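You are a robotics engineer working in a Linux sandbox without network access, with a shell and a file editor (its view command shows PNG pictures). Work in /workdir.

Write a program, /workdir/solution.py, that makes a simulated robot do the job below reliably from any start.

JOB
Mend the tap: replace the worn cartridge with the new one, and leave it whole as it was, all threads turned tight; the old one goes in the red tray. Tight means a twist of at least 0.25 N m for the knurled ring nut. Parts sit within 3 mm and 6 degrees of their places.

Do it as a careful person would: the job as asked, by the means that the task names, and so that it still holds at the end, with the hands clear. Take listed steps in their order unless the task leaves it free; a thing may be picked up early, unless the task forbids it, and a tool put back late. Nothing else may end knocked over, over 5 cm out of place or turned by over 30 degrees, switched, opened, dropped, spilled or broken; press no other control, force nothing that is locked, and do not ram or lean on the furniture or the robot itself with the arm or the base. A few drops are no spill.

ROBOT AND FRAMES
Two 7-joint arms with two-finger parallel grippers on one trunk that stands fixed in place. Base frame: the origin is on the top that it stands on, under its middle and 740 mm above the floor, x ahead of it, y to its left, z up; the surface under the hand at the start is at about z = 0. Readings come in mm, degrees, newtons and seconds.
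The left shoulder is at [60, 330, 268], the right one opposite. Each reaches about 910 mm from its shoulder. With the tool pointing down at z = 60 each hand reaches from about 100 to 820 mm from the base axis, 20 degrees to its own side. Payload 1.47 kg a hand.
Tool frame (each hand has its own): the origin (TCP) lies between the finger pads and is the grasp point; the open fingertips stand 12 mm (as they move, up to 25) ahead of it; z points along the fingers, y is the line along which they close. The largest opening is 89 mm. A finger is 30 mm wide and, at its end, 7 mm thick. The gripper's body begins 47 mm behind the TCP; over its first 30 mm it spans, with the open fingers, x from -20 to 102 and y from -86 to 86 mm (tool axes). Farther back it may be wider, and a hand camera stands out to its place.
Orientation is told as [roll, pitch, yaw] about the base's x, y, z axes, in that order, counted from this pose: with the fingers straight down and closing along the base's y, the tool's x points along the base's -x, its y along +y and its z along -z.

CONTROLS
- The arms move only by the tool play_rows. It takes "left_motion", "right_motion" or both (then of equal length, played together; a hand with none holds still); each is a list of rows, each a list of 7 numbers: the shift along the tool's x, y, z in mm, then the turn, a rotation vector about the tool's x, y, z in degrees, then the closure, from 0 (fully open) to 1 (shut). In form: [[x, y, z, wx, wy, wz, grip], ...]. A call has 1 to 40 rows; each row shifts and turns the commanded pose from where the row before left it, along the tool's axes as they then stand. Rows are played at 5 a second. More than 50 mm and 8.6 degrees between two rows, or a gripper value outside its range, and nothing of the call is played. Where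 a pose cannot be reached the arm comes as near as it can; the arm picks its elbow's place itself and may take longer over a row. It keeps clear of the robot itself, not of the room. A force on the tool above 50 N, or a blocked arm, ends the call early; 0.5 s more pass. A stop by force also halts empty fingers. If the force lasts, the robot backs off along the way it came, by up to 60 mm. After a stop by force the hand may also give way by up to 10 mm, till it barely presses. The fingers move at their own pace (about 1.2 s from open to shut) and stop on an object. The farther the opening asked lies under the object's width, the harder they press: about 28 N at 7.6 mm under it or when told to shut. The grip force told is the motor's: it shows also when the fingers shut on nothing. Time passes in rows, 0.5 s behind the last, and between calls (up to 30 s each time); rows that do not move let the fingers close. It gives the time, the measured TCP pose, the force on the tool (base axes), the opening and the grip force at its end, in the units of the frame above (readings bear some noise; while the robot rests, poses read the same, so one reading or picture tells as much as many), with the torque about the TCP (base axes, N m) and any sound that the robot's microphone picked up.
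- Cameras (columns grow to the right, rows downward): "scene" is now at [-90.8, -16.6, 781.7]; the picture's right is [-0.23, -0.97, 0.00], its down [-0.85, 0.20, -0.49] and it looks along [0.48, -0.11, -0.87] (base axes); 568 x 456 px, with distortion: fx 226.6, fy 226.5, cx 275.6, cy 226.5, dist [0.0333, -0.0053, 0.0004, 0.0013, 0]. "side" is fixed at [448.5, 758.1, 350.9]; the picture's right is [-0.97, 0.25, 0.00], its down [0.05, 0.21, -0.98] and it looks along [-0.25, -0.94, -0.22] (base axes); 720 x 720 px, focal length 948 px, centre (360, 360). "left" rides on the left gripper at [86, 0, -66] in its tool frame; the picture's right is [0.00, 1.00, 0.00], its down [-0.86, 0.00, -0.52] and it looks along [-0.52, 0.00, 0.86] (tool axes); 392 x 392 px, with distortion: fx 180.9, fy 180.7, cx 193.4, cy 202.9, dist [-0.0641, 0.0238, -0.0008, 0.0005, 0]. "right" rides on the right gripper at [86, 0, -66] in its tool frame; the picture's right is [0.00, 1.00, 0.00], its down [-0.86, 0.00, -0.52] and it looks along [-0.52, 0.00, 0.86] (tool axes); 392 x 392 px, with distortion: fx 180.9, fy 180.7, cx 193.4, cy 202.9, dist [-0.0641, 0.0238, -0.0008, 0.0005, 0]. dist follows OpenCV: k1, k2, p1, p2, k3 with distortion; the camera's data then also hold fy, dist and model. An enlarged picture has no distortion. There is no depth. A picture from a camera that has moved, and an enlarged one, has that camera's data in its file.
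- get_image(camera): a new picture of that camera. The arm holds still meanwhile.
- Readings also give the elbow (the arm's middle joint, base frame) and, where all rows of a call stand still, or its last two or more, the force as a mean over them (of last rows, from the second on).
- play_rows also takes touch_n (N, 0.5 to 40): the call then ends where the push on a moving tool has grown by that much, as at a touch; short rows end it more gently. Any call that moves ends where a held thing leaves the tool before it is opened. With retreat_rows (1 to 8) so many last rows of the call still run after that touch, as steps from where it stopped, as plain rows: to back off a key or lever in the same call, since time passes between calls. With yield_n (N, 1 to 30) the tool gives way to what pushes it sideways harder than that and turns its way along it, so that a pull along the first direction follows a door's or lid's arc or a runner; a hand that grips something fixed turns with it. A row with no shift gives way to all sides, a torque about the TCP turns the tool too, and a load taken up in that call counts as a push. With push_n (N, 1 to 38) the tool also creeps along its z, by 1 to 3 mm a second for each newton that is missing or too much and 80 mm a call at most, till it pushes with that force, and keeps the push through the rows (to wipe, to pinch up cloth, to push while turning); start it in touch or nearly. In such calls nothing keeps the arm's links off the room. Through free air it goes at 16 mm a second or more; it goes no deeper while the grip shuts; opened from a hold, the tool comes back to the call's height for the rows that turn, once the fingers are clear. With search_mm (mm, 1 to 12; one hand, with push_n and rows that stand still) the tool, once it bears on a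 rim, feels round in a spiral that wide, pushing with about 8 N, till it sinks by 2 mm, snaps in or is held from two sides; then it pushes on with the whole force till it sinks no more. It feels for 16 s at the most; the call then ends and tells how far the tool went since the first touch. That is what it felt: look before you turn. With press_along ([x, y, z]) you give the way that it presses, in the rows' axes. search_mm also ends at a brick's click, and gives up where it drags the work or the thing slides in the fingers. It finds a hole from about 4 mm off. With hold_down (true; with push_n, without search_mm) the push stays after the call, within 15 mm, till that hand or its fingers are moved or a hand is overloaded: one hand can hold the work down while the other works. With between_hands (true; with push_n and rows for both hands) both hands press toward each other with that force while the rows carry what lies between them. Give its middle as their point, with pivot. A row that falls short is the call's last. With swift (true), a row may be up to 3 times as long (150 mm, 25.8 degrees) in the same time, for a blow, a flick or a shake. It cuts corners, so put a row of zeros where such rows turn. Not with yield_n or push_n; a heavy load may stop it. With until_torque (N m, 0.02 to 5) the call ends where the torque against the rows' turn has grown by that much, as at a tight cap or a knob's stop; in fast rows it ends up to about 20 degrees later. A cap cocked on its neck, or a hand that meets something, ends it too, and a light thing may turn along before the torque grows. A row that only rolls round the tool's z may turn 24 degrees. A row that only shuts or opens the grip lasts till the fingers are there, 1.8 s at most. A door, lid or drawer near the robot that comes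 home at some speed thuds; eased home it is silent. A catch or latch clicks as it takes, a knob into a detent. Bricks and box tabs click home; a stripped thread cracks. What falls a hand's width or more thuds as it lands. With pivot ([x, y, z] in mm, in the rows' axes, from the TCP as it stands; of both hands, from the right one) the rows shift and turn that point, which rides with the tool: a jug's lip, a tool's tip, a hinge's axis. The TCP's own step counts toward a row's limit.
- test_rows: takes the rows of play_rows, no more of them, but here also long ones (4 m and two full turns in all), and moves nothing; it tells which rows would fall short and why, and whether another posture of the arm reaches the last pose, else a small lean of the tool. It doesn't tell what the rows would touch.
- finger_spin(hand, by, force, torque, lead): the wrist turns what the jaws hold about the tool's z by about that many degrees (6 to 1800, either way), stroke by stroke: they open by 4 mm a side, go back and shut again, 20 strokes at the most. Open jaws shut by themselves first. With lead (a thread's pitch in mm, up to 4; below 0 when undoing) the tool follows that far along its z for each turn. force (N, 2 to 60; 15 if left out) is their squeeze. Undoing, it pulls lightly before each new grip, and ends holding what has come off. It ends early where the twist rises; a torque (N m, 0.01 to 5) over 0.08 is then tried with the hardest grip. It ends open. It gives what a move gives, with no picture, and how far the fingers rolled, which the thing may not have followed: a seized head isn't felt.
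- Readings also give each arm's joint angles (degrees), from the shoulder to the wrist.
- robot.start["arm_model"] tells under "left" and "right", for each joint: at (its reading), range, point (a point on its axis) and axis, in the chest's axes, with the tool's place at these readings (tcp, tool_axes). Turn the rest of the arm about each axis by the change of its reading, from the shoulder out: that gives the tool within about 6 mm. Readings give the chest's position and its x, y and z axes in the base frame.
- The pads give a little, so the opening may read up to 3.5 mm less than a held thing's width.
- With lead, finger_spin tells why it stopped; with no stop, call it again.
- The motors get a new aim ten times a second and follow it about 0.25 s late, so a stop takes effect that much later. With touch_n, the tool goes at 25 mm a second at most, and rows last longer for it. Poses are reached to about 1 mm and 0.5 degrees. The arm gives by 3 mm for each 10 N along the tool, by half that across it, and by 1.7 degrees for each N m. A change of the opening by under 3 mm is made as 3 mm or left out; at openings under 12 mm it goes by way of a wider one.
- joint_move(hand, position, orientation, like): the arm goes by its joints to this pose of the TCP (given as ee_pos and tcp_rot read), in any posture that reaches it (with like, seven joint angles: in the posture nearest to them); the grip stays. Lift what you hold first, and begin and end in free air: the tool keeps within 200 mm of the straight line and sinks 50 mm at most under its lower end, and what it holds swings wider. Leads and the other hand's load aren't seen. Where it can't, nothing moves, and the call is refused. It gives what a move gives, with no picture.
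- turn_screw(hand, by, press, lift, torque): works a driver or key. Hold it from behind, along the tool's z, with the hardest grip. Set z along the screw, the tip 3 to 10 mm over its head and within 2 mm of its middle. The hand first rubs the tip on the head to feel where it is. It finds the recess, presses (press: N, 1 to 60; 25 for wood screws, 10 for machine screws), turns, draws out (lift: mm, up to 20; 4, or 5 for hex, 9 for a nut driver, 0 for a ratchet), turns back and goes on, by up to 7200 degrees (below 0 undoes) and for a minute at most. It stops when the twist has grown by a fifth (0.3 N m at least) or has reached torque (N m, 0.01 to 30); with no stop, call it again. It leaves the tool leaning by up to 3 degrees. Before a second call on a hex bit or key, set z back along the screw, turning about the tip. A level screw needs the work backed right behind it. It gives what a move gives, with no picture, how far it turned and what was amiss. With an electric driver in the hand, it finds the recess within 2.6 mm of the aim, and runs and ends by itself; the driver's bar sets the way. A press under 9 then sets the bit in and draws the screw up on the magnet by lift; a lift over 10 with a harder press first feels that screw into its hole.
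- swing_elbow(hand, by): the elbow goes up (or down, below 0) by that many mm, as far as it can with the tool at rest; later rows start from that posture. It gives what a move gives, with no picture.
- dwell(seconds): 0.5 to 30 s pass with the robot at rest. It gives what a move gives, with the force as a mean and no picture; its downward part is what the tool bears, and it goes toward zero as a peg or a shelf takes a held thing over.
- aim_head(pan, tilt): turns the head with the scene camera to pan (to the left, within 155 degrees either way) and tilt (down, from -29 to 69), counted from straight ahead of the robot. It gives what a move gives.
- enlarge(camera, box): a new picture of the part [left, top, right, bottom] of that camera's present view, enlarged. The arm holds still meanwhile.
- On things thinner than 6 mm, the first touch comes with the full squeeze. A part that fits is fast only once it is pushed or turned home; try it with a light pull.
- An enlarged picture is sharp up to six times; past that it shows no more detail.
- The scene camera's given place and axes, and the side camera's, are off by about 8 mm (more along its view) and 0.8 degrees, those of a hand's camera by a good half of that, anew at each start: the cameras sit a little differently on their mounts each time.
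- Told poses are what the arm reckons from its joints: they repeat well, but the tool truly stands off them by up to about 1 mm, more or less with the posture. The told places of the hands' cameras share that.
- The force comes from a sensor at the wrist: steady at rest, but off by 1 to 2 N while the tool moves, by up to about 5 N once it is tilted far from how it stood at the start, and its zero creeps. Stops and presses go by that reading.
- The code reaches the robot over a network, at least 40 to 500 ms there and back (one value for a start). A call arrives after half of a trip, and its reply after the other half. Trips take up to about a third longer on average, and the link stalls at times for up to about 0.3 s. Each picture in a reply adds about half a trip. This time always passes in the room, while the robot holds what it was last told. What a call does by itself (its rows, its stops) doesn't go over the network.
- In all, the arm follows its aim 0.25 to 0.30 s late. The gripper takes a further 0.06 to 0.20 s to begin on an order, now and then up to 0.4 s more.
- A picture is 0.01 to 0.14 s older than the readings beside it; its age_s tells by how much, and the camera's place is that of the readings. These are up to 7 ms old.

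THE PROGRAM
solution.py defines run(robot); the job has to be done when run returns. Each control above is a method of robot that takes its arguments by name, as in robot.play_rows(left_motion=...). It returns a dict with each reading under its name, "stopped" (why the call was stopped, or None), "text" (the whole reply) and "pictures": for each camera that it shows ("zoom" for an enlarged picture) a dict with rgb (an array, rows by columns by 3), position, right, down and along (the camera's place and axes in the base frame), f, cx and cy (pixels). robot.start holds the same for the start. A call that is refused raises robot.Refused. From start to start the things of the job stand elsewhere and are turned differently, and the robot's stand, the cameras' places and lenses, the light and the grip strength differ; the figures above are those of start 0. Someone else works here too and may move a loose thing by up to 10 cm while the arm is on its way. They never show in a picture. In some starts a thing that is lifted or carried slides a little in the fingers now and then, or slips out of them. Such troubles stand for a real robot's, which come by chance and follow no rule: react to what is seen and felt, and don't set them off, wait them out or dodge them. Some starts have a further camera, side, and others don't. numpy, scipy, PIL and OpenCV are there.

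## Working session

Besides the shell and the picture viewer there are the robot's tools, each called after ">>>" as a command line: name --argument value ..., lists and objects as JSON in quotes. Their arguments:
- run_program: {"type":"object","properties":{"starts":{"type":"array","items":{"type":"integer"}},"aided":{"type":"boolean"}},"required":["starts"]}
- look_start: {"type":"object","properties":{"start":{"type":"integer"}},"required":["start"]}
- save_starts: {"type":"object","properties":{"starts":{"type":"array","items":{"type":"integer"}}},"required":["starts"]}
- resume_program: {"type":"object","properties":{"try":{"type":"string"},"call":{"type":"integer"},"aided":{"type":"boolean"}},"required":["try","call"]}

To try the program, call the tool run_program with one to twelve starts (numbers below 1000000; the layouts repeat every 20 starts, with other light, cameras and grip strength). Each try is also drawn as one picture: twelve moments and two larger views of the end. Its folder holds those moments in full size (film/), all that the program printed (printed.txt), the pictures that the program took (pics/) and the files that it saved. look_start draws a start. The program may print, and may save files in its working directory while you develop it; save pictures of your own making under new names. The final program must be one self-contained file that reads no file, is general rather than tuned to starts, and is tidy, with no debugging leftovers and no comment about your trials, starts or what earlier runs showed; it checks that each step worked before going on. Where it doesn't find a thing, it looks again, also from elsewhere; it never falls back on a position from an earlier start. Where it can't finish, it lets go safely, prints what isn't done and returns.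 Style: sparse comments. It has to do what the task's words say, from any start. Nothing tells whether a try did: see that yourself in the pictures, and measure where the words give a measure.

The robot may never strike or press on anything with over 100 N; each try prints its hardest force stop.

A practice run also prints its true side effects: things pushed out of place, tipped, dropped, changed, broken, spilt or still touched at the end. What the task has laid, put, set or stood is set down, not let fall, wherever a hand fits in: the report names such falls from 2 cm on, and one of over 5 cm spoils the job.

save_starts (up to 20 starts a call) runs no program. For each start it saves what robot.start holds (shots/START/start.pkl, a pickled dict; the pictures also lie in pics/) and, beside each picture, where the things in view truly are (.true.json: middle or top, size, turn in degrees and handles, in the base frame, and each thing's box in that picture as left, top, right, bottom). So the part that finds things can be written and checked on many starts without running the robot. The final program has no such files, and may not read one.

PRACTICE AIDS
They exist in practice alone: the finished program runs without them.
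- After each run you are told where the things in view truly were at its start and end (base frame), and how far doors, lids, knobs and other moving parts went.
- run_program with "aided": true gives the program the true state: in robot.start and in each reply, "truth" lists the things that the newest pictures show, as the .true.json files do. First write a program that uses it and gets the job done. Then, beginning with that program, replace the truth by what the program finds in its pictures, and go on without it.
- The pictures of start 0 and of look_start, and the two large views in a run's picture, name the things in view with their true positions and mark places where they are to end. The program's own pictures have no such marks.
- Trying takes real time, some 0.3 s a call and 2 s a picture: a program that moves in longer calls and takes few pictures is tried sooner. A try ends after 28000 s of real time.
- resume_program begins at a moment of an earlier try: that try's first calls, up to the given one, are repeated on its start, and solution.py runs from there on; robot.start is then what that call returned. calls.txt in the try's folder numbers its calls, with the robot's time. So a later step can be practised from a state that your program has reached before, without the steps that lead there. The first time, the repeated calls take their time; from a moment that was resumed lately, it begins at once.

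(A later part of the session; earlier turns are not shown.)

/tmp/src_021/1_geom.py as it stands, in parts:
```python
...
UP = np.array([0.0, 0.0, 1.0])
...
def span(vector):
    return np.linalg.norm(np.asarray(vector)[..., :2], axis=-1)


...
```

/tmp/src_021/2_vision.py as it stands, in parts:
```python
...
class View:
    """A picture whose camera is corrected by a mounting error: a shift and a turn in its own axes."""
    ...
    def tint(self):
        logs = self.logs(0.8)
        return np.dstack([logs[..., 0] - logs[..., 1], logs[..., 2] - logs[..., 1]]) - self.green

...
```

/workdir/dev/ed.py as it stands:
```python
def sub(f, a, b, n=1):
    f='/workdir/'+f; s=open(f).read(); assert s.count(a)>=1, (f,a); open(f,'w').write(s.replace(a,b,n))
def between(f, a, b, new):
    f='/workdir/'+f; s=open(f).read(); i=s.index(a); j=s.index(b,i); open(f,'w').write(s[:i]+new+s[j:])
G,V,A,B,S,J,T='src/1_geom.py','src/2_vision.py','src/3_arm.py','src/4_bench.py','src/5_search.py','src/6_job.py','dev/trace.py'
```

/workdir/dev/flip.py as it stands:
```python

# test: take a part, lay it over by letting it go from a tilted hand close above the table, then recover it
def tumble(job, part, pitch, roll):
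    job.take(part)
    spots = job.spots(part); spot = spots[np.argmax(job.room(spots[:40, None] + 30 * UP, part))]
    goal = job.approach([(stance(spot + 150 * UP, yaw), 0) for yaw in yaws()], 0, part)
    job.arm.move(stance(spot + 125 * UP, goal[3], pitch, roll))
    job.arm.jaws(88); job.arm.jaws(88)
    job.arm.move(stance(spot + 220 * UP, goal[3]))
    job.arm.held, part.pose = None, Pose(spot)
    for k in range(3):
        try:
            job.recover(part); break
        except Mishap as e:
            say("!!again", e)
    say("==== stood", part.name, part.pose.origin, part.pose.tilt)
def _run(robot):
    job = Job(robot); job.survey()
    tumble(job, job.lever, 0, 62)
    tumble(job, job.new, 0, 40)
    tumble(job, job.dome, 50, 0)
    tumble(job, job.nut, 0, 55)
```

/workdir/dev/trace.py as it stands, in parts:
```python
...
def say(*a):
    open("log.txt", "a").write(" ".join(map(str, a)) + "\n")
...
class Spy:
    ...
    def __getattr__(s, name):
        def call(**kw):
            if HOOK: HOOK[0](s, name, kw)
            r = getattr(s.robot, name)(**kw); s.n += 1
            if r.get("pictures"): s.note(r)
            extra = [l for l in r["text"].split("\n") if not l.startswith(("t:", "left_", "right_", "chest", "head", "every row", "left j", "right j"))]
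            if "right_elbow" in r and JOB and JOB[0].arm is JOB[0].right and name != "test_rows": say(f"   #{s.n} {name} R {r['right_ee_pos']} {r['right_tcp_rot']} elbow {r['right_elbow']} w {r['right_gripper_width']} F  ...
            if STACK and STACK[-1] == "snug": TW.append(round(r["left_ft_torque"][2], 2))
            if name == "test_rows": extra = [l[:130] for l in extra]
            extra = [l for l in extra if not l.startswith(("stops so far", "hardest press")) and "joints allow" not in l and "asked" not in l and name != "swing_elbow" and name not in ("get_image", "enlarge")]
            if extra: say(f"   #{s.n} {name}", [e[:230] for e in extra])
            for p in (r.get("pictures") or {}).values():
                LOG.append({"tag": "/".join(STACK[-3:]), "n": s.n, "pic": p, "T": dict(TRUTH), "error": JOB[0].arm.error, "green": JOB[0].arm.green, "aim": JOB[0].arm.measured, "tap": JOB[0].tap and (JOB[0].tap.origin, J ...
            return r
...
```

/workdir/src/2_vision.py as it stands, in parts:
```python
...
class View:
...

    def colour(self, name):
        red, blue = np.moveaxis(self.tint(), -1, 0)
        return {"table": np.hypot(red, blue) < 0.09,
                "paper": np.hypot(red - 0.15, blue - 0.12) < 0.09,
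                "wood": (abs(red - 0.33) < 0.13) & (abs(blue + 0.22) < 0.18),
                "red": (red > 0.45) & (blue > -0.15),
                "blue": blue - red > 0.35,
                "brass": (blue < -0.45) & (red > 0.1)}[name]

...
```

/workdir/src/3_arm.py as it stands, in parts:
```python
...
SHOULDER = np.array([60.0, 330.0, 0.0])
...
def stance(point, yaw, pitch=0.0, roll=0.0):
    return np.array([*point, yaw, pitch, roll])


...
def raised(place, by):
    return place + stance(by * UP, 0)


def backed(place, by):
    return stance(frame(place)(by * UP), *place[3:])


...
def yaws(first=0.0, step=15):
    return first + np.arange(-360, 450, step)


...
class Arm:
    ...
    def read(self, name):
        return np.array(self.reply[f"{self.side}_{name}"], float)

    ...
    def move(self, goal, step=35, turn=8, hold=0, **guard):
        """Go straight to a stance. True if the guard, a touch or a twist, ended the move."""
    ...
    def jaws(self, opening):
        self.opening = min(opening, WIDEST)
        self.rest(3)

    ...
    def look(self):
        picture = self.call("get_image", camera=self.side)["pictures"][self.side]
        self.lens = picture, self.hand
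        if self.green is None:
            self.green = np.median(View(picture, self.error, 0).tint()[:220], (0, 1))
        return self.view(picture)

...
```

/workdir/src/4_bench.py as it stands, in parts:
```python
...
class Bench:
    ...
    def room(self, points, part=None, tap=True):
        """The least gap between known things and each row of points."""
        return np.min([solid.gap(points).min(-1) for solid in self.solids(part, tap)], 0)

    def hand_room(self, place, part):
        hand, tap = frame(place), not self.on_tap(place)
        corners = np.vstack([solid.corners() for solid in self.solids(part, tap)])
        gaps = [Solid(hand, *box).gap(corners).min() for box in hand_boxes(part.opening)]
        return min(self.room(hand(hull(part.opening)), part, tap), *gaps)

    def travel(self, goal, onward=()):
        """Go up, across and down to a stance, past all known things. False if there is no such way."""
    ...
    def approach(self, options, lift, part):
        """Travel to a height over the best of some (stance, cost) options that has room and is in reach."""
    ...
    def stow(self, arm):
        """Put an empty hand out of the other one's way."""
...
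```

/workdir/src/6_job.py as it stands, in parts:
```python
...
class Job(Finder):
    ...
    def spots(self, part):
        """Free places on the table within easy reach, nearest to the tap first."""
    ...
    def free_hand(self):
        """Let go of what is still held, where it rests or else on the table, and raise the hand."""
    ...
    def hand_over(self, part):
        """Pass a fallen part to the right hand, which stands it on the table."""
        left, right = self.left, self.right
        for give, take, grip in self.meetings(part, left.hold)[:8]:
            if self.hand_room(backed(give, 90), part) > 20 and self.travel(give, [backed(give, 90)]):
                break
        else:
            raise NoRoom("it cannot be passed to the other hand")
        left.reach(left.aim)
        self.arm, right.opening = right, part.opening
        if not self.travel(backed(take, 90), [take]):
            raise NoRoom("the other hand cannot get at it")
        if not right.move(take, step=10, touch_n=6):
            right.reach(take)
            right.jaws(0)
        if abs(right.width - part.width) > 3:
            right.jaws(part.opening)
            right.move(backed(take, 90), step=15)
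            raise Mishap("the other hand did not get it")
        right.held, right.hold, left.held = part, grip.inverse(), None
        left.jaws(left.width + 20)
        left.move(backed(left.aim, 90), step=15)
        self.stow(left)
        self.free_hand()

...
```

```bash
cd /workdir && python3 - <<'E'
exec(open('/workdir/dev/ed.py').read())
sub(A,'self.green = np.median(View(picture, self.error, 0).tint()[:220], (0, 1))','self.green = View(picture, self.error, 0).table_tint()')
sub(V,'''    def colour(self, name):''','''    def table_tint(self):
        """The tint of the table, which is the least red of the large surfaces."""
        tints = self.tint()[:220].reshape(-1, 2)
        rough = np.median(tints[tints[:, 0] < np.percentile(tints[:, 0], 20)], 0)
        return np.median(tints[span(tints - rough) < 0.1], 0)

    def colour(self, name):''')
sub(V,'np.hypot(red - 0.15, blue - 0.12) < 0.09','np.hypot(red - 0.16, blue - 0.13) < 0.09')
sub(V,'(abs(red - 0.33) < 0.13) & (abs(blue + 0.22) < 0.18)','(abs(red - 0.34) < 0.13) & (abs(blue + 0.21) < 0.18)')
sub(J,'''            if self.hand_room(backed(give, 90), part) > 20 and self.travel(give, [backed(give, 90)]):''','''            if self.hand_room(backed(give, 40), part) > 20 and self.travel(give, [backed(give, 40)]):''')
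sub(J,'''        left.move(backed(left.aim, 90), step=15)
        self.stow(left)
''','''        left.move(backed(give, 40), step=15)
        right.move(backed(take, 90), step=15)
        self.stow(left)
''')
sub(T,'''F {r['right_contact_force']}")''','''F {r['right_contact_force']} Lq {r['left_joint angles']} Le {r['left_elbow']}")''')
sub('dev/flip.py','''    goal = job.approach([(stance(spot + 150 * UP, yaw), 0) for yaw in yaws()], 0, part)
    job.arm.move(stance(spot + 125 * UP, goal[3], pitch, roll))
    job.arm.jaws(88); job.arm.jaws(88)
    job.arm.move(stance(spot + 220 * UP, goal[3]))
''','''    options = [(stance(spot + high * UP, yaw, pitch, roll), 0) for yaw in yaws()]
    options = [(g, -min(60, job.hand_room(backed(g, 60), part))) for g, _ in options]
    goal = job.approach(options, 0, part)
    job.arm.jaws(88); job.arm.jaws(88)
    job.arm.move(raised(goal, 100))
''')
sub('dev/flip.py','def tumble(job, part, pitch, roll):','def tumble(job, part, pitch, roll, high=125):')
sub('dev/flip.py','spots[np.argmax(job.room(spots[:40, None] + 30 * UP, part))]','spots[np.argmax(np.minimum(110, job.room(spots[:40, None] + 30 * UP, part)) - 0.1 * np.abs(span(spots[:40] - SHOULDER) - 420))]')
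sub('dev/flip.py','''    tumble(job, job.lever, 0, 62)
    tumble(job, job.new, 0, 40)
    tumble(job, job.dome, 50, 0)
    tumble(job, job.nut, 0, 55)''','''    for a in ((job.lever, 0, 58), (job.new, 45, 0, 110), (job.dome, 50, 0, 90), (job.nut, 50, 0, 90)):
        try: tumble(job, *a)
        except Mishap as e:
            say("!!test", e); job.free_hand()''')
E
./mk dev/trace.py dev/flip.py
```

```text
(no output)
```

>>> run_program --starts '[8,1,0,10]' --aided true

```text
start 8: the program ran to its end; ended at 227 s after 500 calls; force stops 0; side effects: none; picture: runs/023_start8/film.png
truly, at the start (base frame, mm): new cartridge middle [165.0, 116.0, 39.0], turned -72.0 degrees; chrome dome middle [270.0, 250.0, 122.0], turned -90.0 degrees; mixer lever middle [236.0, 250.0, 158.0], turned -90.0 degrees; worn cartridge middle [268.0, 250.0, 121.0], turned -90.0 degrees; scrap top [357.0, 55.0, 4.0], turned -83.0 degrees; leaflet middle [511.0, 395.0, 133.0], turned -87.0 degrees; red tray middle [357.0, 55.0, 13.0], turned -83.0 degrees
truly, at the end (base frame, mm): new cartridge middle [165.0, 116.0, 39.0], turned -72.0 degrees; knurled ring nut middle [270.0, 250.0, 117.0], turned -90.0 degrees; chrome dome middle [270.0, 250.0, 122.0], turned -90.0 degrees; mixer lever middle [-45.0, -103.0, 14.0], turned 141.0 degrees; worn cartridge middle [268.0, 250.0, 121.0], turned -90.0 degrees; scrap top [357.0, 55.0, 4.0], turned -83.0 degrees; red tray middle [357.0, 55.0, 13.0], turned -83.0 degrees; leaflet middle [511.0, 395.0, 133.0], turned -87.0 degrees

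start 1: the program ran to its end; ended at 850 s after 483 calls; force stops 0; side effects: none; picture: runs/023_start1/film.png
truly, at the start (base frame, mm): new cartridge middle [393.0, 35.0, 39.0], turned 47.0 degrees; chrome dome middle [220.0, 150.0, 122.0], turned -90.0 degrees; mixer lever middle [186.0, 150.0, 158.0], turned -90.0 degrees; worn cartridge middle [218.0, 150.0, 121.0], turned -90.0 degrees; scrap top [271.0, -191.0, 4.0], turned -107.0 degrees; leaflet middle [462.0, 320.0, 133.0], turned -106.0 degrees; red tray middle [271.0, -191.0, 13.0], turned -107.0 degrees
truly, at the end (base frame, mm): new cartridge middle [489.0, 63.0, 14.0], turned -166.0 degrees; knurled ring nut middle [364.0, 26.0, 9.0], turned 38.0 degrees; chrome dome middle [354.0, -76.0, 17.0], turned 28.0 degrees; mixer lever middle [265.0, 2.0, 14.0], turned 153.0 degrees; worn cartridge middle [219.0, 150.0, 121.0], turned -90.0 degrees; scrap top [271.0, -191.0, 4.0], turned -107.0 degrees; red tray middle [271.0, -191.0, 13.0], turned -107.0 degrees; leaflet middle [462.0, 320.0, 133.0], turned -106.0 degrees

start 0: the program ran to its end; ended at 589 s after 405 calls; force stops 0; side effects: none; picture: runs/023_start0/film.png
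truly, at the start (base frame, mm): new cartridge middle [206.0, 86.0, 39.0], turned -69.0 degrees; chrome dome middle [320.0, 50.0, 122.0], turned -90.0 degrees; mixer lever middle [286.0, 50.0, 158.0], turned -90.0 degrees; worn cartridge middle [318.0, 50.0, 121.0], turned -90.0 degrees; scrap top [225.0, -128.0, 4.0], turned 38.0 degrees; leaflet middle [570.0, 41.0, 133.0], turned -90.0 degrees; red tray middle [225.0, -128.0, 13.0], turned 38.0 degrees
truly, at the end (base frame, mm): new cartridge middle [391.0, 174.0, 39.0], turned -4.0 degrees; knurled ring nut middle [418.0, 317.0, 9.0], turned -165.0 degrees; chrome dome middle [392.0, -100.0, 17.0], turned -92.0 degrees; mixer lever middle [171.0, 146.0, 14.0], turned -93.0 degrees; worn cartridge middle [318.0, 50.0, 121.0], turned -90.0 degrees; scrap top [225.0, -128.0, 4.0], turned 38.0 degrees; leaflet middle [570.0, 41.0, 133.0], turned -90.0 degrees

start 10: the program ran to its end; ended at 237 s after 356 calls; force stops 0; side effects: none; picture: runs/023_start10/film.png
truly, at the start (base frame, mm): new cartridge middle [319.0, 210.0, 39.0], turned 103.0 degrees; chrome dome middle [220.0, 200.0, 122.0], turned -90.0 degrees; mixer lever middle [186.0, 200.0, 158.0], turned -90.0 degrees; scrap top [165.0, -12.0, 4.0], turned -103.0 degrees; leaflet middle [512.0, 223.0, 133.0], turned -85.0 degrees; contact glue tube middle [540.0, 710.0, 75.0], turned -99.0 degrees; red tray middle [165.0, -12.0, 13.0], turned -103.0 degrees
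truly, at the end (base frame, mm): new cartridge middle [319.0, 210.0, 39.0], turned 103.0 degrees; knurled ring nut middle [220.0, 200.0, 117.0], turned -90.0 degrees; chrome dome middle [220.0, 200.0, 122.0], turned -90.0 degrees; mixer lever middle [391.0, -241.0, 14.0], turned -97.0 degrees; worn cartridge middle [218.0, 200.0, 121.0], turned -90.0 degrees; scrap top [165.0, -12.0, 4.0], turned -103.0 degrees; red tray middle [165.0, -12.0, 13.0], turned -103.0 degrees; leaflet middle [512.0, 223.0, 133.0], turned -85.0 degrees
```

```bash
cd /workdir && cat > lg <<'E'
#!/bin/sh
# lg run [from] [count]
grep -v "test_rows\|^  File\|^    [~^]\|play_rows R\|swing_elbow R" runs/$1/log.txt | cut -c1-${W:-210} | tail -n +${2:-13} | head -${3:-200}
E
chmod +x lg; ./lg 023_start8 20 60; echo ======; ./lg 023_start10 20 60
```

```text
approach lever [190. -75. 125. 105.   0.  58.] strain -3 room 84 q [ 23.9  22.2  25.8 121.1  43.2  74.5 -50.4] 
  free_hand  #78 t=101 at l [190.2 -74.9 225.4 105.1   0.2  57.9] F=[-0.1 -0.6  0.3] w=87.6 
    approach lever [190.  -75.  200.  107.8   0.    0. ] strain 0 room 103 q [ 29.2  -8.5  41.5 128.6   7.   58.3  -5.7] 
    approach lever [156.  120.  200.   54.6   0.    0. ] strain -60 room 68 q [ 47.9 -51.7  14.8 160.4  12.6  71.2 -72.4] 
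      approach lever [168.6 131.9 200.  178.7   0.    0. ] strain 60 room 91 q [ 15.8 -64.2  36.2 159.2  32.4  81.8  26.5] 
    identify lever at [168.6 131.9   0. ] [0.19] -> None  
    approach lever [264.  168.  200.  141.5   0.    0. ] strain 0 room 30 q [ 18.4 -44.   17.7 156.6  13.4  66.9 -12.6] 
      approach lever [270.  170.  200.   52.7   0.    0. ] strain -90 room 38 q [ 39.  -41.1  -1.7 156.4  -1.1  65.  -89.1] 
    identify lever at [270. 170.   0.] [0.37] -> None  
    approach lever [428.   24.  200.  140.3   0.    0. ] strain 0 room 112 q [ 28.1   3.3  11.8 118.   -0.6  58.6   0.7] 
    approach RAISED NoRoom('the hand has no room') #107 t=131 at l [427.8  23.9 199.9 140.5   0.2   0.1] F=[0.  0.3 0.4] w=87.6 []
    approach lever [ 164.  -264.   200.   219.9    0.     0. ] strain 120 room 18 q [ 64.2  28.9  20.7  84.4 -10.5  68.9 126.1] 
    approach RAISED NoRoom('the hand has no room') #166 t=137 at l [ 163.6 -264.2  199.1  219.7    0.1   -0.3] F=[0.2 0.5 0.5] w=87.6 []
    approach RAISED NoRoom('the hand has no room') #216 t=137 at l [ 163.6 -264.2  199.1  219.7    0.1   -0.3] F=[0.2 0.5 0.5] w=87.6 []
    approach RAISED NoRoom('the hand has no room') #266 t=137 at l [ 163.6 -264.2  199.1  219.7    0.1   -0.3] F=[0.2 0.5 0.5] w=87.6 []
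    approach RAISED NoRoom('the hand has no room') #316 t=137 at l [ 163.6 -264.2  199.1  219.7    0.1   -0.3] F=[0.2 0.5 0.5] w=87.6 []
    approach RAISED NoRoom('the hand has no room') #366 t=137 at l [ 163.6 -264.2  199.1  219.7    0.1   -0.3] F=[0.2 0.5 0.5] w=87.6 []
    approach RAISED NoRoom('the hand has no room') #416 t=137 at l [ 163.6 -264.2  199.1  219.7    0.1   -0.3] F=[0.2 0.5 0.5] w=87.6 []
    approach RAISED NoRoom('the hand has no room') #466 t=137 at l [ 163.6 -264.2  199.1  219.7    0.1   -0.3] F=[0.2 0.5 0.5] w=87.6 []
    approach lever [256.  288.  200.  287.9   0.    0. ] strain 120 room 29 q [ 24.9 -60.8 -10.8 164.7  -9.8  75.9 129.8] 
    approach lever [280.  328.  200.  179.5   0.    0. ] strain 0 room 27 q [ 18.  -55.5 -15.3 162.2 -13.   72.8  12.5] 
      approach lever [285.7 325.4 200.  268.8   0.    0. ] strain 90 room 51 q [ -5.8 -52.2   6.  161.8   5.   70.4  85. ] 
    identify lever at [285.7 325.4   0. ] [0.3] -> None  
    approach lever [612.  -40.  200.  116.2   0.    0. ] strain -30 room 36 q [ 23.   44.   19.3  59.8 -13.6  78.2 -24.2] 
    approach RAISED NoRoom('the hand has no room') #487 t=206 at l [612.4 -39.3 200.9 115.9   0.    0. ] F=[-0.3  0.7  0.5] w=87.6 []
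    approach RAISED NoRoom('the hand has no room') #487 t=206 at l [612.4 -39.3 200.9 115.9   0.    0. ] F=[-0.3  0.7  0.5] w=87.6 []
    approach RAISED NoRoom('the hand has no room') #487 t=206 at l [612.4 -39.3 200.9 115.9   0.    0. ] F=[-0.3  0.7  0.5] w=87.6 []
    approach RAISED NoRoom('the hand has no room') #487 t=206 at l [612.4 -39.3 200.9 115.9   0.    0. ] F=[-0.3  0.7  0.5] w=87.6 []
    approach RAISED NoRoom('the hand has no room') #487 t=206 at l [612.4 -39.3 200.9 115.9   0.    0. ] F=[-0.3  0.7  0.5] w=87.6 []
    approach RAISED NoRoom('the hand has no room') #487 t=206 at l [612.4 -39.3 200.9 115.9   0.    0. ] F=[-0.3  0.7  0.5] w=87.6 []
    approach RAISED NoRoom('the hand has no room') #487 t=206 at l [612.4 -39.3 200.9 115.9   0.    0. ] F=[-0.3  0.7  0.5] w=87.6 []
    approach RAISED NoRoom('the hand has no room') #487 t=206 at l [612.4 -39.3 200.9 115.9   0.    0. ] F=[-0.3  0.7  0.5] w=87.6 []
    approach lever [116.  632.  200.  259.5   0.    0. ] strain 0 room 201 q [-60.4 -32.4 -17.4 150.  -10.7  61.7   9.2] 
    approach RAISED NoRoom('the hand has no room') #494 t=219 at l [116.  631.9 199.7 259.3   0.   -0.2] F=[-0.3  0.6  0.5] w=87.6 []
    approach RAISED NoRoom('the hand has no room') #494 t=219 at l [116.  631.9 199.7 259.3   0.   -0.2] F=[-0.3  0.6  0.5] w=87.6 []
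    approach RAISED NoRoom('the hand has no room') #494 t=219 at l [116.  631.9 199.7 259.3   0.   -0.2] F=[-0.3  0.6  0.5] w=87.6 []
    approach RAISED NoRoom('the hand has no room') #494 t=219 at l [116.  631.9 199.7 259.3   0.   -0.2] F=[-0.3  0.6  0.5] w=87.6 []
    approach RAISED NoRoom('the hand has no room') #494 t=219 at l [116.  631.9 199.7 259.3   0.   -0.2] F=[-0.3  0.6  0.5] w=87.6 []
      approach lever [270.4 249.5 230.  165.    0.    0. ] strain 6 room 120 q [  6.9 -54.1  10.9 157.1   9.1  76.7  -3.6] 
    left_on_tap lever False [0.26] False {'name': 'mixer lever', 'centre': [-45.0, -103.0, 14.0], 'size': [42.0, 109.0, 27.0], 'yaw': 141.0, 'tilt': 180, 'foot_top_z': [0.0, 27.0]} 
  search RAISED GiveUp('the lever was not found') #500 t=227 at l [269.5 249.5 230.5 165.2   0.1   0. ] F=[-0.1  0.4  0.4] w=87.6 [0.26]
!!EXC Traceback (most recent call last):
    try: _run(Spy(robot))
         ~~~~^^^^^^^^^^^^
    try: tumble(job, *a)
         ~~~~~~^^^^^^^^^
    job.recover(part); break
    r = inner(self, *a, **k)
    self.search(part)
    r = inner(self, *a, **k)
    raise GiveUp(f"the {part.name} was not found")
<run_path>.GiveUp: the lever was not found

======
approach lever [340. -75. 125. 180.   0.  58.] strain 55 room 57 q [ 38.3   5.4   5.8 142.3 109.6  40.1 -54. ] 
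  free_hand  #77 t=110 at l [340.3 -75.4 225.3 180.    0.   58.2] F=[-1.2  1.   0.3] w=88.0 
    approach lever [340.  -75.  200.  124.7   0.    0. ] strain 0 room 140 q [ 41.8   6.4  14.  114.4  -1.7  59.6   1. ] 
    approach lever [ 348.  -228.   290.   117.3    0.     0. ] strain 0 room 154 q [54.6 33.7 13.5 61.2 -7.6 85.6  3.7] [17s]
      approach RAISED NoRoom('the hand has no room') #180 t=127 at l [ 348.8 -228.5  289.3  117.3    0.3   -0.2] F=[-1.   1.1 -0.1] w=88.0 []
    approach RAISED NoRoom('the hand has no room') #246 t=127 at l [ 348.8 -228.5  289.3  117.3    0.3   -0.2] F=[-1.   1.1 -0.1] w=88.0 []
    approach RAISED NoRoom('the hand has no room') #312 t=127 at l [ 348.8 -228.5  289.3  117.3    0.3   -0.2] F=[-1.   1.1 -0.1] w=88.0 []
    approach lever [200.   64.  200.  117.8   0.    0. ] strain 0 room 87 q [ 49.5 -32.8  11.6 151.    7.1  61.5  -6.5] 
    approach lever [232.  120.  200.  129.3   0.    0. ] strain 0 room 43 q [ 43.  -39.7   6.8 155.6   4.9  63.9  -4.6] 
      approach lever [221.2 120.5 200.   37.6   0.    0. ] strain -90 room 30 q [ 65.  -41.7 -11.3 156.3  -8.3  65.3 -82.5] 
    identify lever at [221.2 120.5   0. ] [0.38] -> None  
    approach lever [340.  224.  200.  159.3   0.    0. ] strain 0 room 75 q [ 24.7 -32.7  -3.7 151.5  -2.1  61.    1.9] 
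      approach lever [317.6 221.4 200.  247.1   0.    0. ] strain 90 room 45 q [  7.5 -38.3  14.  154.3   9.6  63.5  81.2] 
    identify lever at [317.6 221.4   0. ] [0.35] -> None  
    approach RAISED NoRoom('the hand has no room') #334 t=201 at l [318.8 221.1 198.8 247.    0.    0.1] F=[0.1 0.  0.4] w=88.0 []
    approach RAISED NoRoom('the hand has no room') #334 t=201 at l [318.8 221.1 198.8 247.    0.    0.1] F=[0.1 0.  0.4] w=88.0 []
    approach RAISED NoRoom('the hand has no room') #334 t=201 at l [318.8 221.1 198.8 247.    0.    0.1] F=[0.1 0.  0.4] w=88.0 []
    approach RAISED NoRoom('the hand has no room') #334 t=201 at l [318.8 221.1 198.8 247.    0.    0.1] F=[0.1 0.  0.4] w=88.0 []
    approach lever [240.  436.  200.  210.5   0.    0. ] strain 0 room 105 q [-14.  -58.3 -13.8 163.6 -12.1  74.4  12.6] 
    approach RAISED NoRoom('the hand has no room') #339 t=208 at l [240.9 435.  198.8 210.6  -0.1   0.1] F=[ 0.  -0.4  0.7] w=88.0 []
    approach RAISED NoRoom('the hand has no room') #339 t=208 at l [240.9 435.  198.8 210.6  -0.1   0.1] F=[ 0.  -0.4  0.7] w=88.0 []
    approach lever [444.  460.  290.  198.7   0.    0. ] strain 0 room 47 q [ -3.5 -15.  -13.5 121.9  -3.6  72.4   3.2] 
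    approach RAISED NoRoom('the hand has no room') #345 t=216 at l [443.3 459.7 289.9 198.7   0.3   0. ] F=[ 0.2 -0.1  0.5] w=88.0 []
    approach RAISED NoRoom('the hand has no room') #345 t=216 at l [443.3 459.7 289.9 198.7   0.3   0. ] F=[ 0.2 -0.1  0.5] w=88.0 []
    approach RAISED NoRoom('the hand has no room') #345 t=216 at l [443.3 459.7 289.9 198.7   0.3   0. ] F=[ 0.2 -0.1  0.5] w=88.0 []
    approach RAISED NoRoom('the hand has no room') #345 t=216 at l [443.3 459.7 289.9 198.7   0.3   0. ] F=[ 0.2 -0.1  0.5] w=88.0 []
    approach RAISED NoRoom('the hand has no room') #345 t=216 at l [443.3 459.7 289.9 198.7   0.3   0. ] F=[ 0.2 -0.1  0.5] w=88.0 []
    approach RAISED NoRoom('the hand has no room') #345 t=216 at l [443.3 459.7 289.9 198.7   0.3   0. ] F=[ 0.2 -0.1  0.5] w=88.0 []
    approach RAISED NoRoom('the hand has no room') #345 t=216 at l [443.3 459.7 289.9 198.7   0.3   0. ] F=[ 0.2 -0.1  0.5] w=88.0 []
    approach RAISED NoRoom('the hand has no room') #345 t=216 at l [443.3 459.7 289.9 198.7   0.3   0. ] F=[ 0.2 -0.1  0.5] w=88.0 []
    approach lever [608.  660.  200.  361.1   0.    0. ] strain 150 room 11 q [-13.8  38.2 -26.6  71.5  17.   74.1 141. ] 
      approach lever [220.9 201.2 230.  135.    0.    0. ] strain -6 room 101 q [ 42.1 -57.7  -2.4 159.   -2.2  78.8  -3.6] 
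    left_on_tap lever False [0.3] False {'name': 'mixer lever', 'centre': [391.0, -241.0, 14.0], 'size': [42.0, 109.0, 27.0], 'yaw': -97.0, 'tilt': 180, 'foot_top_z': [0.0, 27.0]} 
  search RAISED GiveUp('the lever was not found') #356 t=236 at l [221.6 200.5 230.6 135.2  -0.2  -0.1] F=[ 0.1 -0.3  0.6] w=88.0 [0.3]
!!EXC Traceback (most recent call last):
    try: _run(Spy(robot))
         ~~~~^^^^^^^^^^^^
    try: tumble(job, *a)
         ~~~~~~^^^^^^^^^
    job.recover(part); break
    r = inner(self, *a, **k)
    self.search(part)
    r = inner(self, *a, **k)
    raise GiveUp(f"the {part.name} was not found")
<run_path>.GiveUp: the lever was not found
```

```bash
cd /workdir && ./lg 023_start1 20 200 | grep -v "regrip\|sight\|bear\|inspect\|^ *approach [a-z ]*\["; echo ======; ./lg 023_start0 20 200 | grep -v "regrip\|sight\|bear\|inspect\|^ *approach [a-z ]*\["
```

```text
  free_hand  #71 t=104 at l [289.9 -25.4 224.7  60.3   0.1  58.1] F=[-0.2 -0.7 -0.6] w=87.8 
    identify lever at [267.2 -22.3   0. ] [0.71, 0.36, 0.33] -> (array([249.7, -28. ,  13.5]), 0, 0) err [-0.1 -0.2  0. ] -0.4deg 
  search lever {'name': 'mixer lever', 'centre': [265.0, 2.0, 14.0], 'size': [42.0, 109.0, 27.0], 'yaw': 153.0, 'tilt': 0, 'foot_top_z': [0.0, 27.0]} 
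  retrieve lever #80 t=116 at l [267.1 -22.5 200.4  30.2  -0.3  -0.1] F=[0.2 0.3 0.1] w=87.8 
recover lever #80 t=116 at l [267.1 -22.5 200.4  30.2  -0.3  -0.1] F=[0.2 0.3 0.1] w=87.8 [16s]
==== stood lever [249.7 -28.    0. ] 0.0
  find_lug new cartridge err [-0.  -1.2  0. ] -1.0deg 
  grasp new cartridge #96 t=143 at l [391.3  35.7  67.3  61.3   0.1  -0.1] F=[0.  0.1 0.1] w=21.1 
  free_hand  #108 t=166 at l [389.5 -24.9 209.6 165.3  44.9   0.3] F=[0.6 0.9 0. ] w=87.8 
    identify new cartridge at [445.7 -27.5   0. ] [0.6, 0.4, 0.43, 0.51] -> (array([466.9, -36.3,  14.9]), 90, -14) TILTED [467.0, -34.0, 14.0] 90 yaw 76.0 z [-8.0, 36.0] 
  search new cartridge {'name': 'new cartridge', 'centre': [467.0, -34.0, 14.0], 'size': [30.0, 33.0, 78.0], 'yaw': 76.0, 'tilt': 90, 'foot_top_z': [-8.0, 36.0]} [15s]
    grasp new cartridge #133 t=202 at l [443.8 -31.   27.1 166.2   0.2   0.4] F=[0.2 0.1 0.5] w=28.9 [17s]
      stow  left [289.1 399.9 328.7 180.2   0.    0.2] q [  6.7 -49.7 -14.4 138.3 -10.8  90.5  -2.7] left [289.1 399.9 328.7 180.2   0.    0.2] q [  6.7 -49.7 -14.4 138.3 -10.8  90.5  -2.7] right [ 289.3  -99.8
        park RAISED NoRoom('there is no free place for it') #180 t=285 at r [ 490.5  -24.6  157.2 -175.1    0.1   -0.1] F=[ 0.2 -0.2  0.1] w=21.8 []
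!!again there is no free place for it
    park RAISED NoRoom('there is no free place for it') #206 t=321 at r [ 490.   -25.4  157.4 -174.5   -0.1   -0.1] F=[0.4 0.1 0. ] w=21.8 []
!!again there is no free place for it
    park RAISED NoRoom('there is no free place for it') #232 t=357 at r [ 490.4  -24.6  156.5 -174.3   -0.1    0.1] F=[ 0.5 -0.1  0.1] w=21.8 []
!!again there is no free place for it
==== stood new cartridge [429.4 -27.3  14.9] 89.99999999999999
  grasp dome #244 t=380 at r [ 220.1  149.8  131.6 -105.2    0.3   -0.4] F=[ 0.  -0.1  0.2] w=52.3 [16s]
   #247 play_rows ['heard: pop']
    stow  right [ 469.7 -355.1  330.5  -40.    -0.2    0.2] q [  10.3  -13.9  -12.1  114.4   -2.9   78.9 -140.8] left [289.1 399.9 328.7 180.2   0.    0.2] q [  6.7 -49.7 -14.4 138.3 -10.8  90.5  -2.7] right [ 
    free_hand  #264 t=419 at l [289.2 399.8 328.9 180.2   0.1   0.2] F=[0.  0.1 0. ] w=48.8 
  free_hand  #264 t=419 at l [289.2 399.8 328.9 180.2   0.1   0.2] F=[0.  0.1 0. ] w=48.8 
    identify dome at [ 399.7 -196.8    0. ] [0.7, 0.33, 0.52] -> (array([ 403.8, -201.9,   16.4]), 180, 22) err [ 182.8 -351.9 -142.1] 
  search dome {'name': 'chrome dome', 'centre': [221.0, 150.0, 191.0], 'size': [51.0, 51.0, 33.0], 'yaw': -90.0, 'tilt': 0, 'foot_top_z': [175.0, 208.0]} [20s]
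    grasp dome #291 t=459 at l [ 403.2 -202.9   27.3  127.8    0.     0. ] F=[0.1 0.1 0. ] w=51.1 
      stow  left [290.5 400.2 329.2 179.9  -0.1   0.2] q [-17.4 -47.    0.2 138.3   0.3  88.9 -17.3] left [290.5 400.2 329.2 179.9  -0.1   0.2] q [-17.4 -47.    0.2 138.3   0.3  88.9 -17.3] right [ 289.6 -100.4
          release dome #325 t=532 at r [ 364.9  -74.7   27.4 -140.2    0.3    0.1] F=[ 0.3 -0.1 -0.3] w=70.6 
        stow  right [ 470.1 -355.1  330.2  -39.9    0.     0. ] q [  11.9  -13.6  -13.6  114.    -3.2   79.3 -140.8] left [290.5 400.2 329.2 179.9  -0.1   0.2] q [-17.4 -47.    0.2 138.3   0.3  88.9 -17.3] righ
        free_hand  #335 t=550 at l [290.5 400.2 329.1 179.9  -0.1   0.2] F=[ 0.1  0.2 -0.2] w=71.4 
      free_hand  #335 t=550 at l [290.5 400.2 329.1 179.9  -0.1   0.2] F=[ 0.1  0.2 -0.2] w=71.4 [43s]
    hand_over dome #335 t=550 at l [290.5 400.2 329.1 179.9  -0.1   0.2] F=[ 0.1  0.2 -0.2] w=71.4 [90s]
      identify dome at [357.1 -69.1   0. ] [0.69, 0.26, 0.38] -> (array([364.3, -76. ,  16.4]), 0, 0) err [ 0.3 -1.   0. ] 
    search dome {'name': 'chrome dome', 'centre': [364.0, -75.0, 17.0], 'size': [51.0, 51.0, 33.0], 'yaw': 28.0, 'tilt': 0, 'foot_top_z': [0.0, 33.0]} 
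  retrieve dome #344 t=564 at l [357.6 -68.6 200.4  36.7   0.    0.2] F=[ 0.   0.1 -0.3] w=71.4 [120s]
recover dome #344 t=564 at l [357.6 -68.6 200.4  36.7   0.    0.2] F=[ 0.   0.1 -0.3] w=71.4 [151s]
==== stood dome [364.3 -76.    0. ] 0.0
  grasp ring nut #354 t=584 at l [219.8 149.9 132.1 134.7  -0.2   0.1] F=[-0.2 -0.1  0. ] w=45.2 
  free_hand  #413 t=712 at l [ 464.7 -149.9  205.1  135.2   50.3    0.1] F=[ 0.2  1.6 -0.4] w=87.8 
    identify ring nut at [ 434.9 -147.8    0. ] [0.81, 0.44, 0.48] -> (array([ 418.2, -148.2,    8.9]), 180, 0) err [ 197.2 -299.2 -154.2] 
  search ring nut {'name': 'knurled ring nut', 'centre': [221.0, 151.0, 181.0], 'size': [44.0, 44.0, 18.0], 'yaw': -50.0, 'tilt': 0, 'foot_top_z': [172.0, 191.0]} 
    grasp ring nut #432 t=743 at l [ 417.7 -148.8   27.3  134.4    0.1   -0.2] F=[-0.3  0.2 -0.1] w=45.2 
      stow  left [289.9 399.9 329.5 179.8   0.1   0.1] q [-169.2   50.4  163.3  138.   -12.7   91.1   -0.5] left [289.9 399.9 329.5 179.8   0.1   0.1] q [-169.2   50.4  163.3  138.   -12.7   91.1   -0.5] right 
          release ring nut #465 t=818 at r [364.7  25.5  25.8 -40.8   0.2   0. ] F=[0.2 0.2 0.3] w=63.6 
        stow  right [ 470.3 -354.7  330.8  -39.7    0.     0.1] q [  10.2  -13.6  -12.   114.    -2.8   79.3 -141.2] left [289.9 399.9 329.5 179.8   0.1   0.1] q [-169.2   50.4  163.3  138.   -12.7   91.1   -0.
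        free_hand  #474 t=837 at l [289.9 399.8 329.4 179.8   0.1   0.1] F=[-0.3  0.4 -0.4] w=65.1 
      free_hand  #474 t=837 at l [289.9 399.8 329.4 179.8   0.1   0.1] F=[-0.3  0.4 -0.4] w=65.1 [40s]
    hand_over ring nut #474 t=837 at l [289.9 399.8 329.4 179.8   0.1   0.1] F=[-0.3  0.4 -0.4] w=65.1 [92s]
      identify ring nut at [363.3  30.4   0. ] [0.93, 0.39, 0.45] -> (array([364.3,  25.1,   8.9]), 0, 0) err [ 0.3 -0.9  0. ] 
    search ring nut {'name': 'knurled ring nut', 'centre': [364.0, 26.0, 9.0], 'size': [44.0, 44.0, 18.0], 'yaw': 38.0, 'tilt': 0, 'foot_top_z': [0.0, 18.0]} 
  retrieve ring nut #483 t=850 at l [362.8  30.8 199.2  15.5  -0.1   0.1] F=[-0.2  0.2 -0.3] w=65.1 [122s]
recover ring nut #483 t=850 at l [362.8  30.8 199.2  15.5  -0.1   0.1] F=[-0.2  0.2 -0.3] w=65.1 [136s]
==== stood ring nut [364.3  25.1   0. ] 0.0
======
  free_hand  #71 t=79 at l [365.2 299.9 226.2 179.7   0.1  57.9] F=[0.1 0.  0.2] w=88.4 
    identify lever at [319.2 127.4   0. ] [0.28] -> None  
    identify lever at [177.  148.5   0. ] [0.71, 0.36, 0.54] -> (array([205.2, 143.9,  13.5]), 0, 0) err [ 0.7 -0.3  0. ] 0.5deg 
  search lever {'name': 'mixer lever', 'centre': [171.0, 146.0, 14.0], 'size': [42.0, 109.0, 27.0], 'yaw': -93.0, 'tilt': 0, 'foot_top_z': [0.0, 27.0]} [29s]
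      approach RAISED NoRoom('the hand has no room') #99 t=107 at l [177.4 148.4 199.9  33.    0.2  -0.2] F=[-0.1 -0.3  0.1] w=88.4 []
!!again the hand has no room
  free_hand  #101 t=113 at l [177.6 148.5 204.9  33.    0.2  -0.2] F=[-0.4 -0.3 -0.1] w=60.4 
    identify lever at [197.3 150.7   0. ] [0.68, 0.35, 0.51] -> (array([205.1, 144.1,  13.5]), 0, 0) err [ 0.6 -0.1  0. ] 0.6deg 
  search lever {'name': 'mixer lever', 'centre': [171.0, 146.0, 14.0], 'size': [42.0, 109.0, 27.0], 'yaw': -93.0, 'tilt': 0, 'foot_top_z': [0.0, 27.0]} 
      approach RAISED NoRoom('the hand has no room') #110 t=121 at l [197.3 150.1 200.   37.4   0.   -0.1] F=[-0.4 -0.5  0. ] w=60.4 []
!!again the hand has no room
  free_hand  #112 t=127 at l [197.4 150.  205.5  37.4   0.   -0.1] F=[-0.2 -0.5 -0.1] w=60.4 
    identify lever at [197.1 150.7   0. ] [0.67, 0.35, 0.52] -> (array([205.1, 143.8,  13.5]), 0, 0) err [ 0.6 -0.4  0. ] 0.3deg 
  search lever {'name': 'mixer lever', 'centre': [171.0, 146.0, 14.0], 'size': [42.0, 109.0, 27.0], 'yaw': -93.0, 'tilt': 0, 'foot_top_z': [0.0, 27.0]} 
      approach RAISED NoRoom('the hand has no room') #121 t=135 at l [197.  151.  200.3  37.2   0.   -0.1] F=[-0.2 -0.4 -0.1] w=60.4 []
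!!again the hand has no room
==== stood lever [205.1 143.8   0. ] 0.0
  find_lug new cartridge err [ 0.4 -0.5  0. ] -1.0deg 
  grasp new cartridge #137 t=155 at l [207.2  86.8  67.2  94.9   0.    0.2] F=[-0.3 -0.5 -0.1] w=21.2 
  free_hand  #148 t=172 at l [365.6 300.2 211.  209.9  44.8  -0.2] F=[-0.2 -0.7 -0.3] w=87.6 
    identify new cartridge at [423.1 329.    0. ] [0.59, 0.4, 0.44, 0.51] -> (array([445.2, 337. ,  14.9]), 90, 30) TILTED [446.0, 337.0, 14.0] 90 yaw 120.0 z [-8.0, 36.0] 
  search new cartridge {'name': 'new cartridge', 'centre': [446.0, 337.0, 14.0], 'size': [30.0, 33.0, 78.0], 'yaw': 120.0, 'tilt': 90, 'foot_top_z': [-8.0, 36.0]} 
    grasp new cartridge #172 t=202 at l [424.7 325.2  27.1 210.7   0.3   0.2] F=[-0.3 -0.3 -0.1] w=28.8 
      stow  left [289.8 399.7 330.2 179.8   0.   -0.1] q [ -0.1 -48.4 -10.2 138.1  -7.7  89.8  -7.1] left [289.8 399.7 330.2 179.8   0.   -0.1] q [ -0.1 -48.4 -10.2 138.1  -7.7  89.8  -7.1] right [ 290.1 -100.4
          release new cartridge #210 t=271 at r [ 389.6  175.2   66.6 -183.3    0.2   -0.1] F=[-0.1 -0.2  0.1] w=40.8 
        stow  right [ 470.  -419.6  330.6  -40.2    0.1   -0.1] q [  -6.7  -11.5   -5.   112.3   -1.1   79.3 -151.2] left [289.8 399.7 330.2 179.8   0.   -0.1] q [ -0.1 -48.4 -10.2 138.1  -7.7  89.8  -7.1] righ
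        free_hand  #221 t=290 at l [289.9 399.7 330.5 179.8   0.   -0.1] F=[-0.2 -0.2 -0.1] w=48.4 
      free_hand  #221 t=290 at l [289.9 399.7 330.5 179.8   0.   -0.1] F=[-0.2 -0.2 -0.1] w=48.4 [37s]
    hand_over new cartridge #221 t=290 at l [289.9 399.7 330.5 179.8   0.   -0.1] F=[-0.2 -0.2 -0.1] w=48.4 [82s]
      identify new cartridge at [379.  180.3   0. ] [0.69, 0.2, 0.17, 0.24] -> (array([390.8, 175.6,  38.9]), 0, 0) err [-0.3  0.1  0. ] 92.8deg 
    search new cartridge {'name': 'new cartridge', 'centre': [391.0, 174.0, 39.0], 'size': [30.0, 33.0, 78.0], 'yaw': -4.0, 'tilt': 0, 'foot_top_z': [0.0, 78.0]} 
  retrieve new cartridge #230 t=298 at l [379.2 180.5 200.6  64.8   0.1  -0.2] F=[ 0.  -0.5 -0.1] w=48.4 [106s]
recover new cartridge #230 t=298 at l [379.2 180.5 200.6  64.8   0.1  -0.2] F=[ 0.  -0.5 -0.1] w=48.4 [122s]
==== stood new cartridge [390.8 175.6   0. ] 1.2074182697257333e-06
  grasp dome #237 t=311 at l [319.8  50.3 131.5 134.9  -0.1  -0.2] F=[ 0.1 -0.1  0.3] w=52.4 
   #240 play_rows ['heard: pop']
  free_hand  #251 t=333 at l [364.5 324.9 205.  135.2  50.    0.1] F=[ 0.1 -0.4  0.2] w=88.4 
    identify dome at [295.8 347.1   0. ] [0.7, 0.32, 0.53] -> (array([305. , 344.6,  16.4]), 180, -12) TILTED [305.0, 345.0, 17.0] 180 yaw -126.0 z [0.0, 33.0] 
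  search dome {'name': 'chrome dome', 'centre': [305.0, 345.0, 17.0], 'size': [51.0, 51.0, 33.0], 'yaw': -126.0, 'tilt': 180, 'foot_top_z': [0.0, 33.0]} 
    grasp dome #274 t=360 at l [305.9 344.7  27.2 182.4   0.3   0.1] F=[ 0.  -0.5  0.2] w=52.0 
      stow  left [289.1 399.8 330.  180.    0.1  -0.2] q [-22.7 -47.7   3.6 138.4   2.6  89.  -20.3] left [289.1 399.8 330.  180.    0.1  -0.2] q [-22.7 -47.7   3.6 138.4   2.6  89.  -20.3] right [ 290.2 -100.4
          release dome #302 t=420 at r [ 391.6  -99.7   26.9 -114.9    0.    -0.1] F=[-0.1 -0.2  0.1] w=70.8 
        stow  right [ 470.2 -419.4  330.4  -39.8   -0.5   -0.1] q [   2.6  -12.2  -13.1  112.7   -3.2   78.8 -149.8] left [289.1 399.8 330.  180.    0.1  -0.2] q [-22.7 -47.7   3.6 138.4   2.6  89.  -20.3] righ
        free_hand  #312 t=435 at l [289.1 399.8 330.  180.    0.1  -0.2] F=[ 0.  -0.5  0. ] w=72.0 
      free_hand  #312 t=435 at l [289.1 399.8 330.  180.    0.1  -0.2] F=[ 0.  -0.5  0. ] w=72.0 [32s]
    hand_over dome #312 t=435 at l [289.1 399.8 330.  180.    0.1  -0.2] F=[ 0.  -0.5  0. ] w=72.0 [74s]
      identify dome at [384.7 -95.5   0. ] [0.68, 0.28, 0.46] -> (array([ 391.7, -100.1,   16.4]), 0, 0) err [-0.3 -0.1  0. ] 
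    search dome {'name': 'chrome dome', 'centre': [392.0, -100.0, 17.0], 'size': [51.0, 51.0, 33.0], 'yaw': -92.0, 'tilt': 0, 'foot_top_z': [0.0, 33.0]} 
  retrieve dome #322 t=447 at l [384.3 -95.5 200.5  37.3   0.1  -0.1] F=[-0.1 -0.3  0.3] w=72.0 [100s]
recover dome #322 t=447 at l [384.3 -95.5 200.5  37.3   0.1  -0.1] F=[-0.1 -0.3  0.3] w=72.0 [116s]
==== stood dome [ 391.7 -100.1    0. ] 0.0
  grasp ring nut #332 t=464 at l [320.4  49.8 132.3 135.   -0.2  -0.4] F=[ 2.4 -0.7  0. ] w=45.2 
  free_hand  #395 t=579 at l [390.4 349.7 204.5 149.8  50.1  -0.1] F=[ 0.  -0.5  0.2] w=87.6 
    identify ring nut at [402.4 343.4   0. ] [0.89, 0.37, 0.47] -> (array([418.3, 316.8,   8.9]), 0, 0) err [ 0.3 -0.2  0. ] 
  search ring nut {'name': 'knurled ring nut', 'centre': [418.0, 317.0, 9.0], 'size': [44.0, 44.0, 18.0], 'yaw': -165.0, 'tilt': 0, 'foot_top_z': [0.0, 18.0]} 
  retrieve ring nut #405 t=589 at l [403.  342.9 199.2  92.3  -0.1   0. ] F=[-0.3 -0.5  0.5] w=87.6 
recover ring nut #405 t=589 at l [403.  342.9 199.2  92.3  -0.1   0. ] F=[-0.3 -0.5  0.5] w=87.6 
==== stood ring nut [418.3 316.8   0. ] 0.0
```

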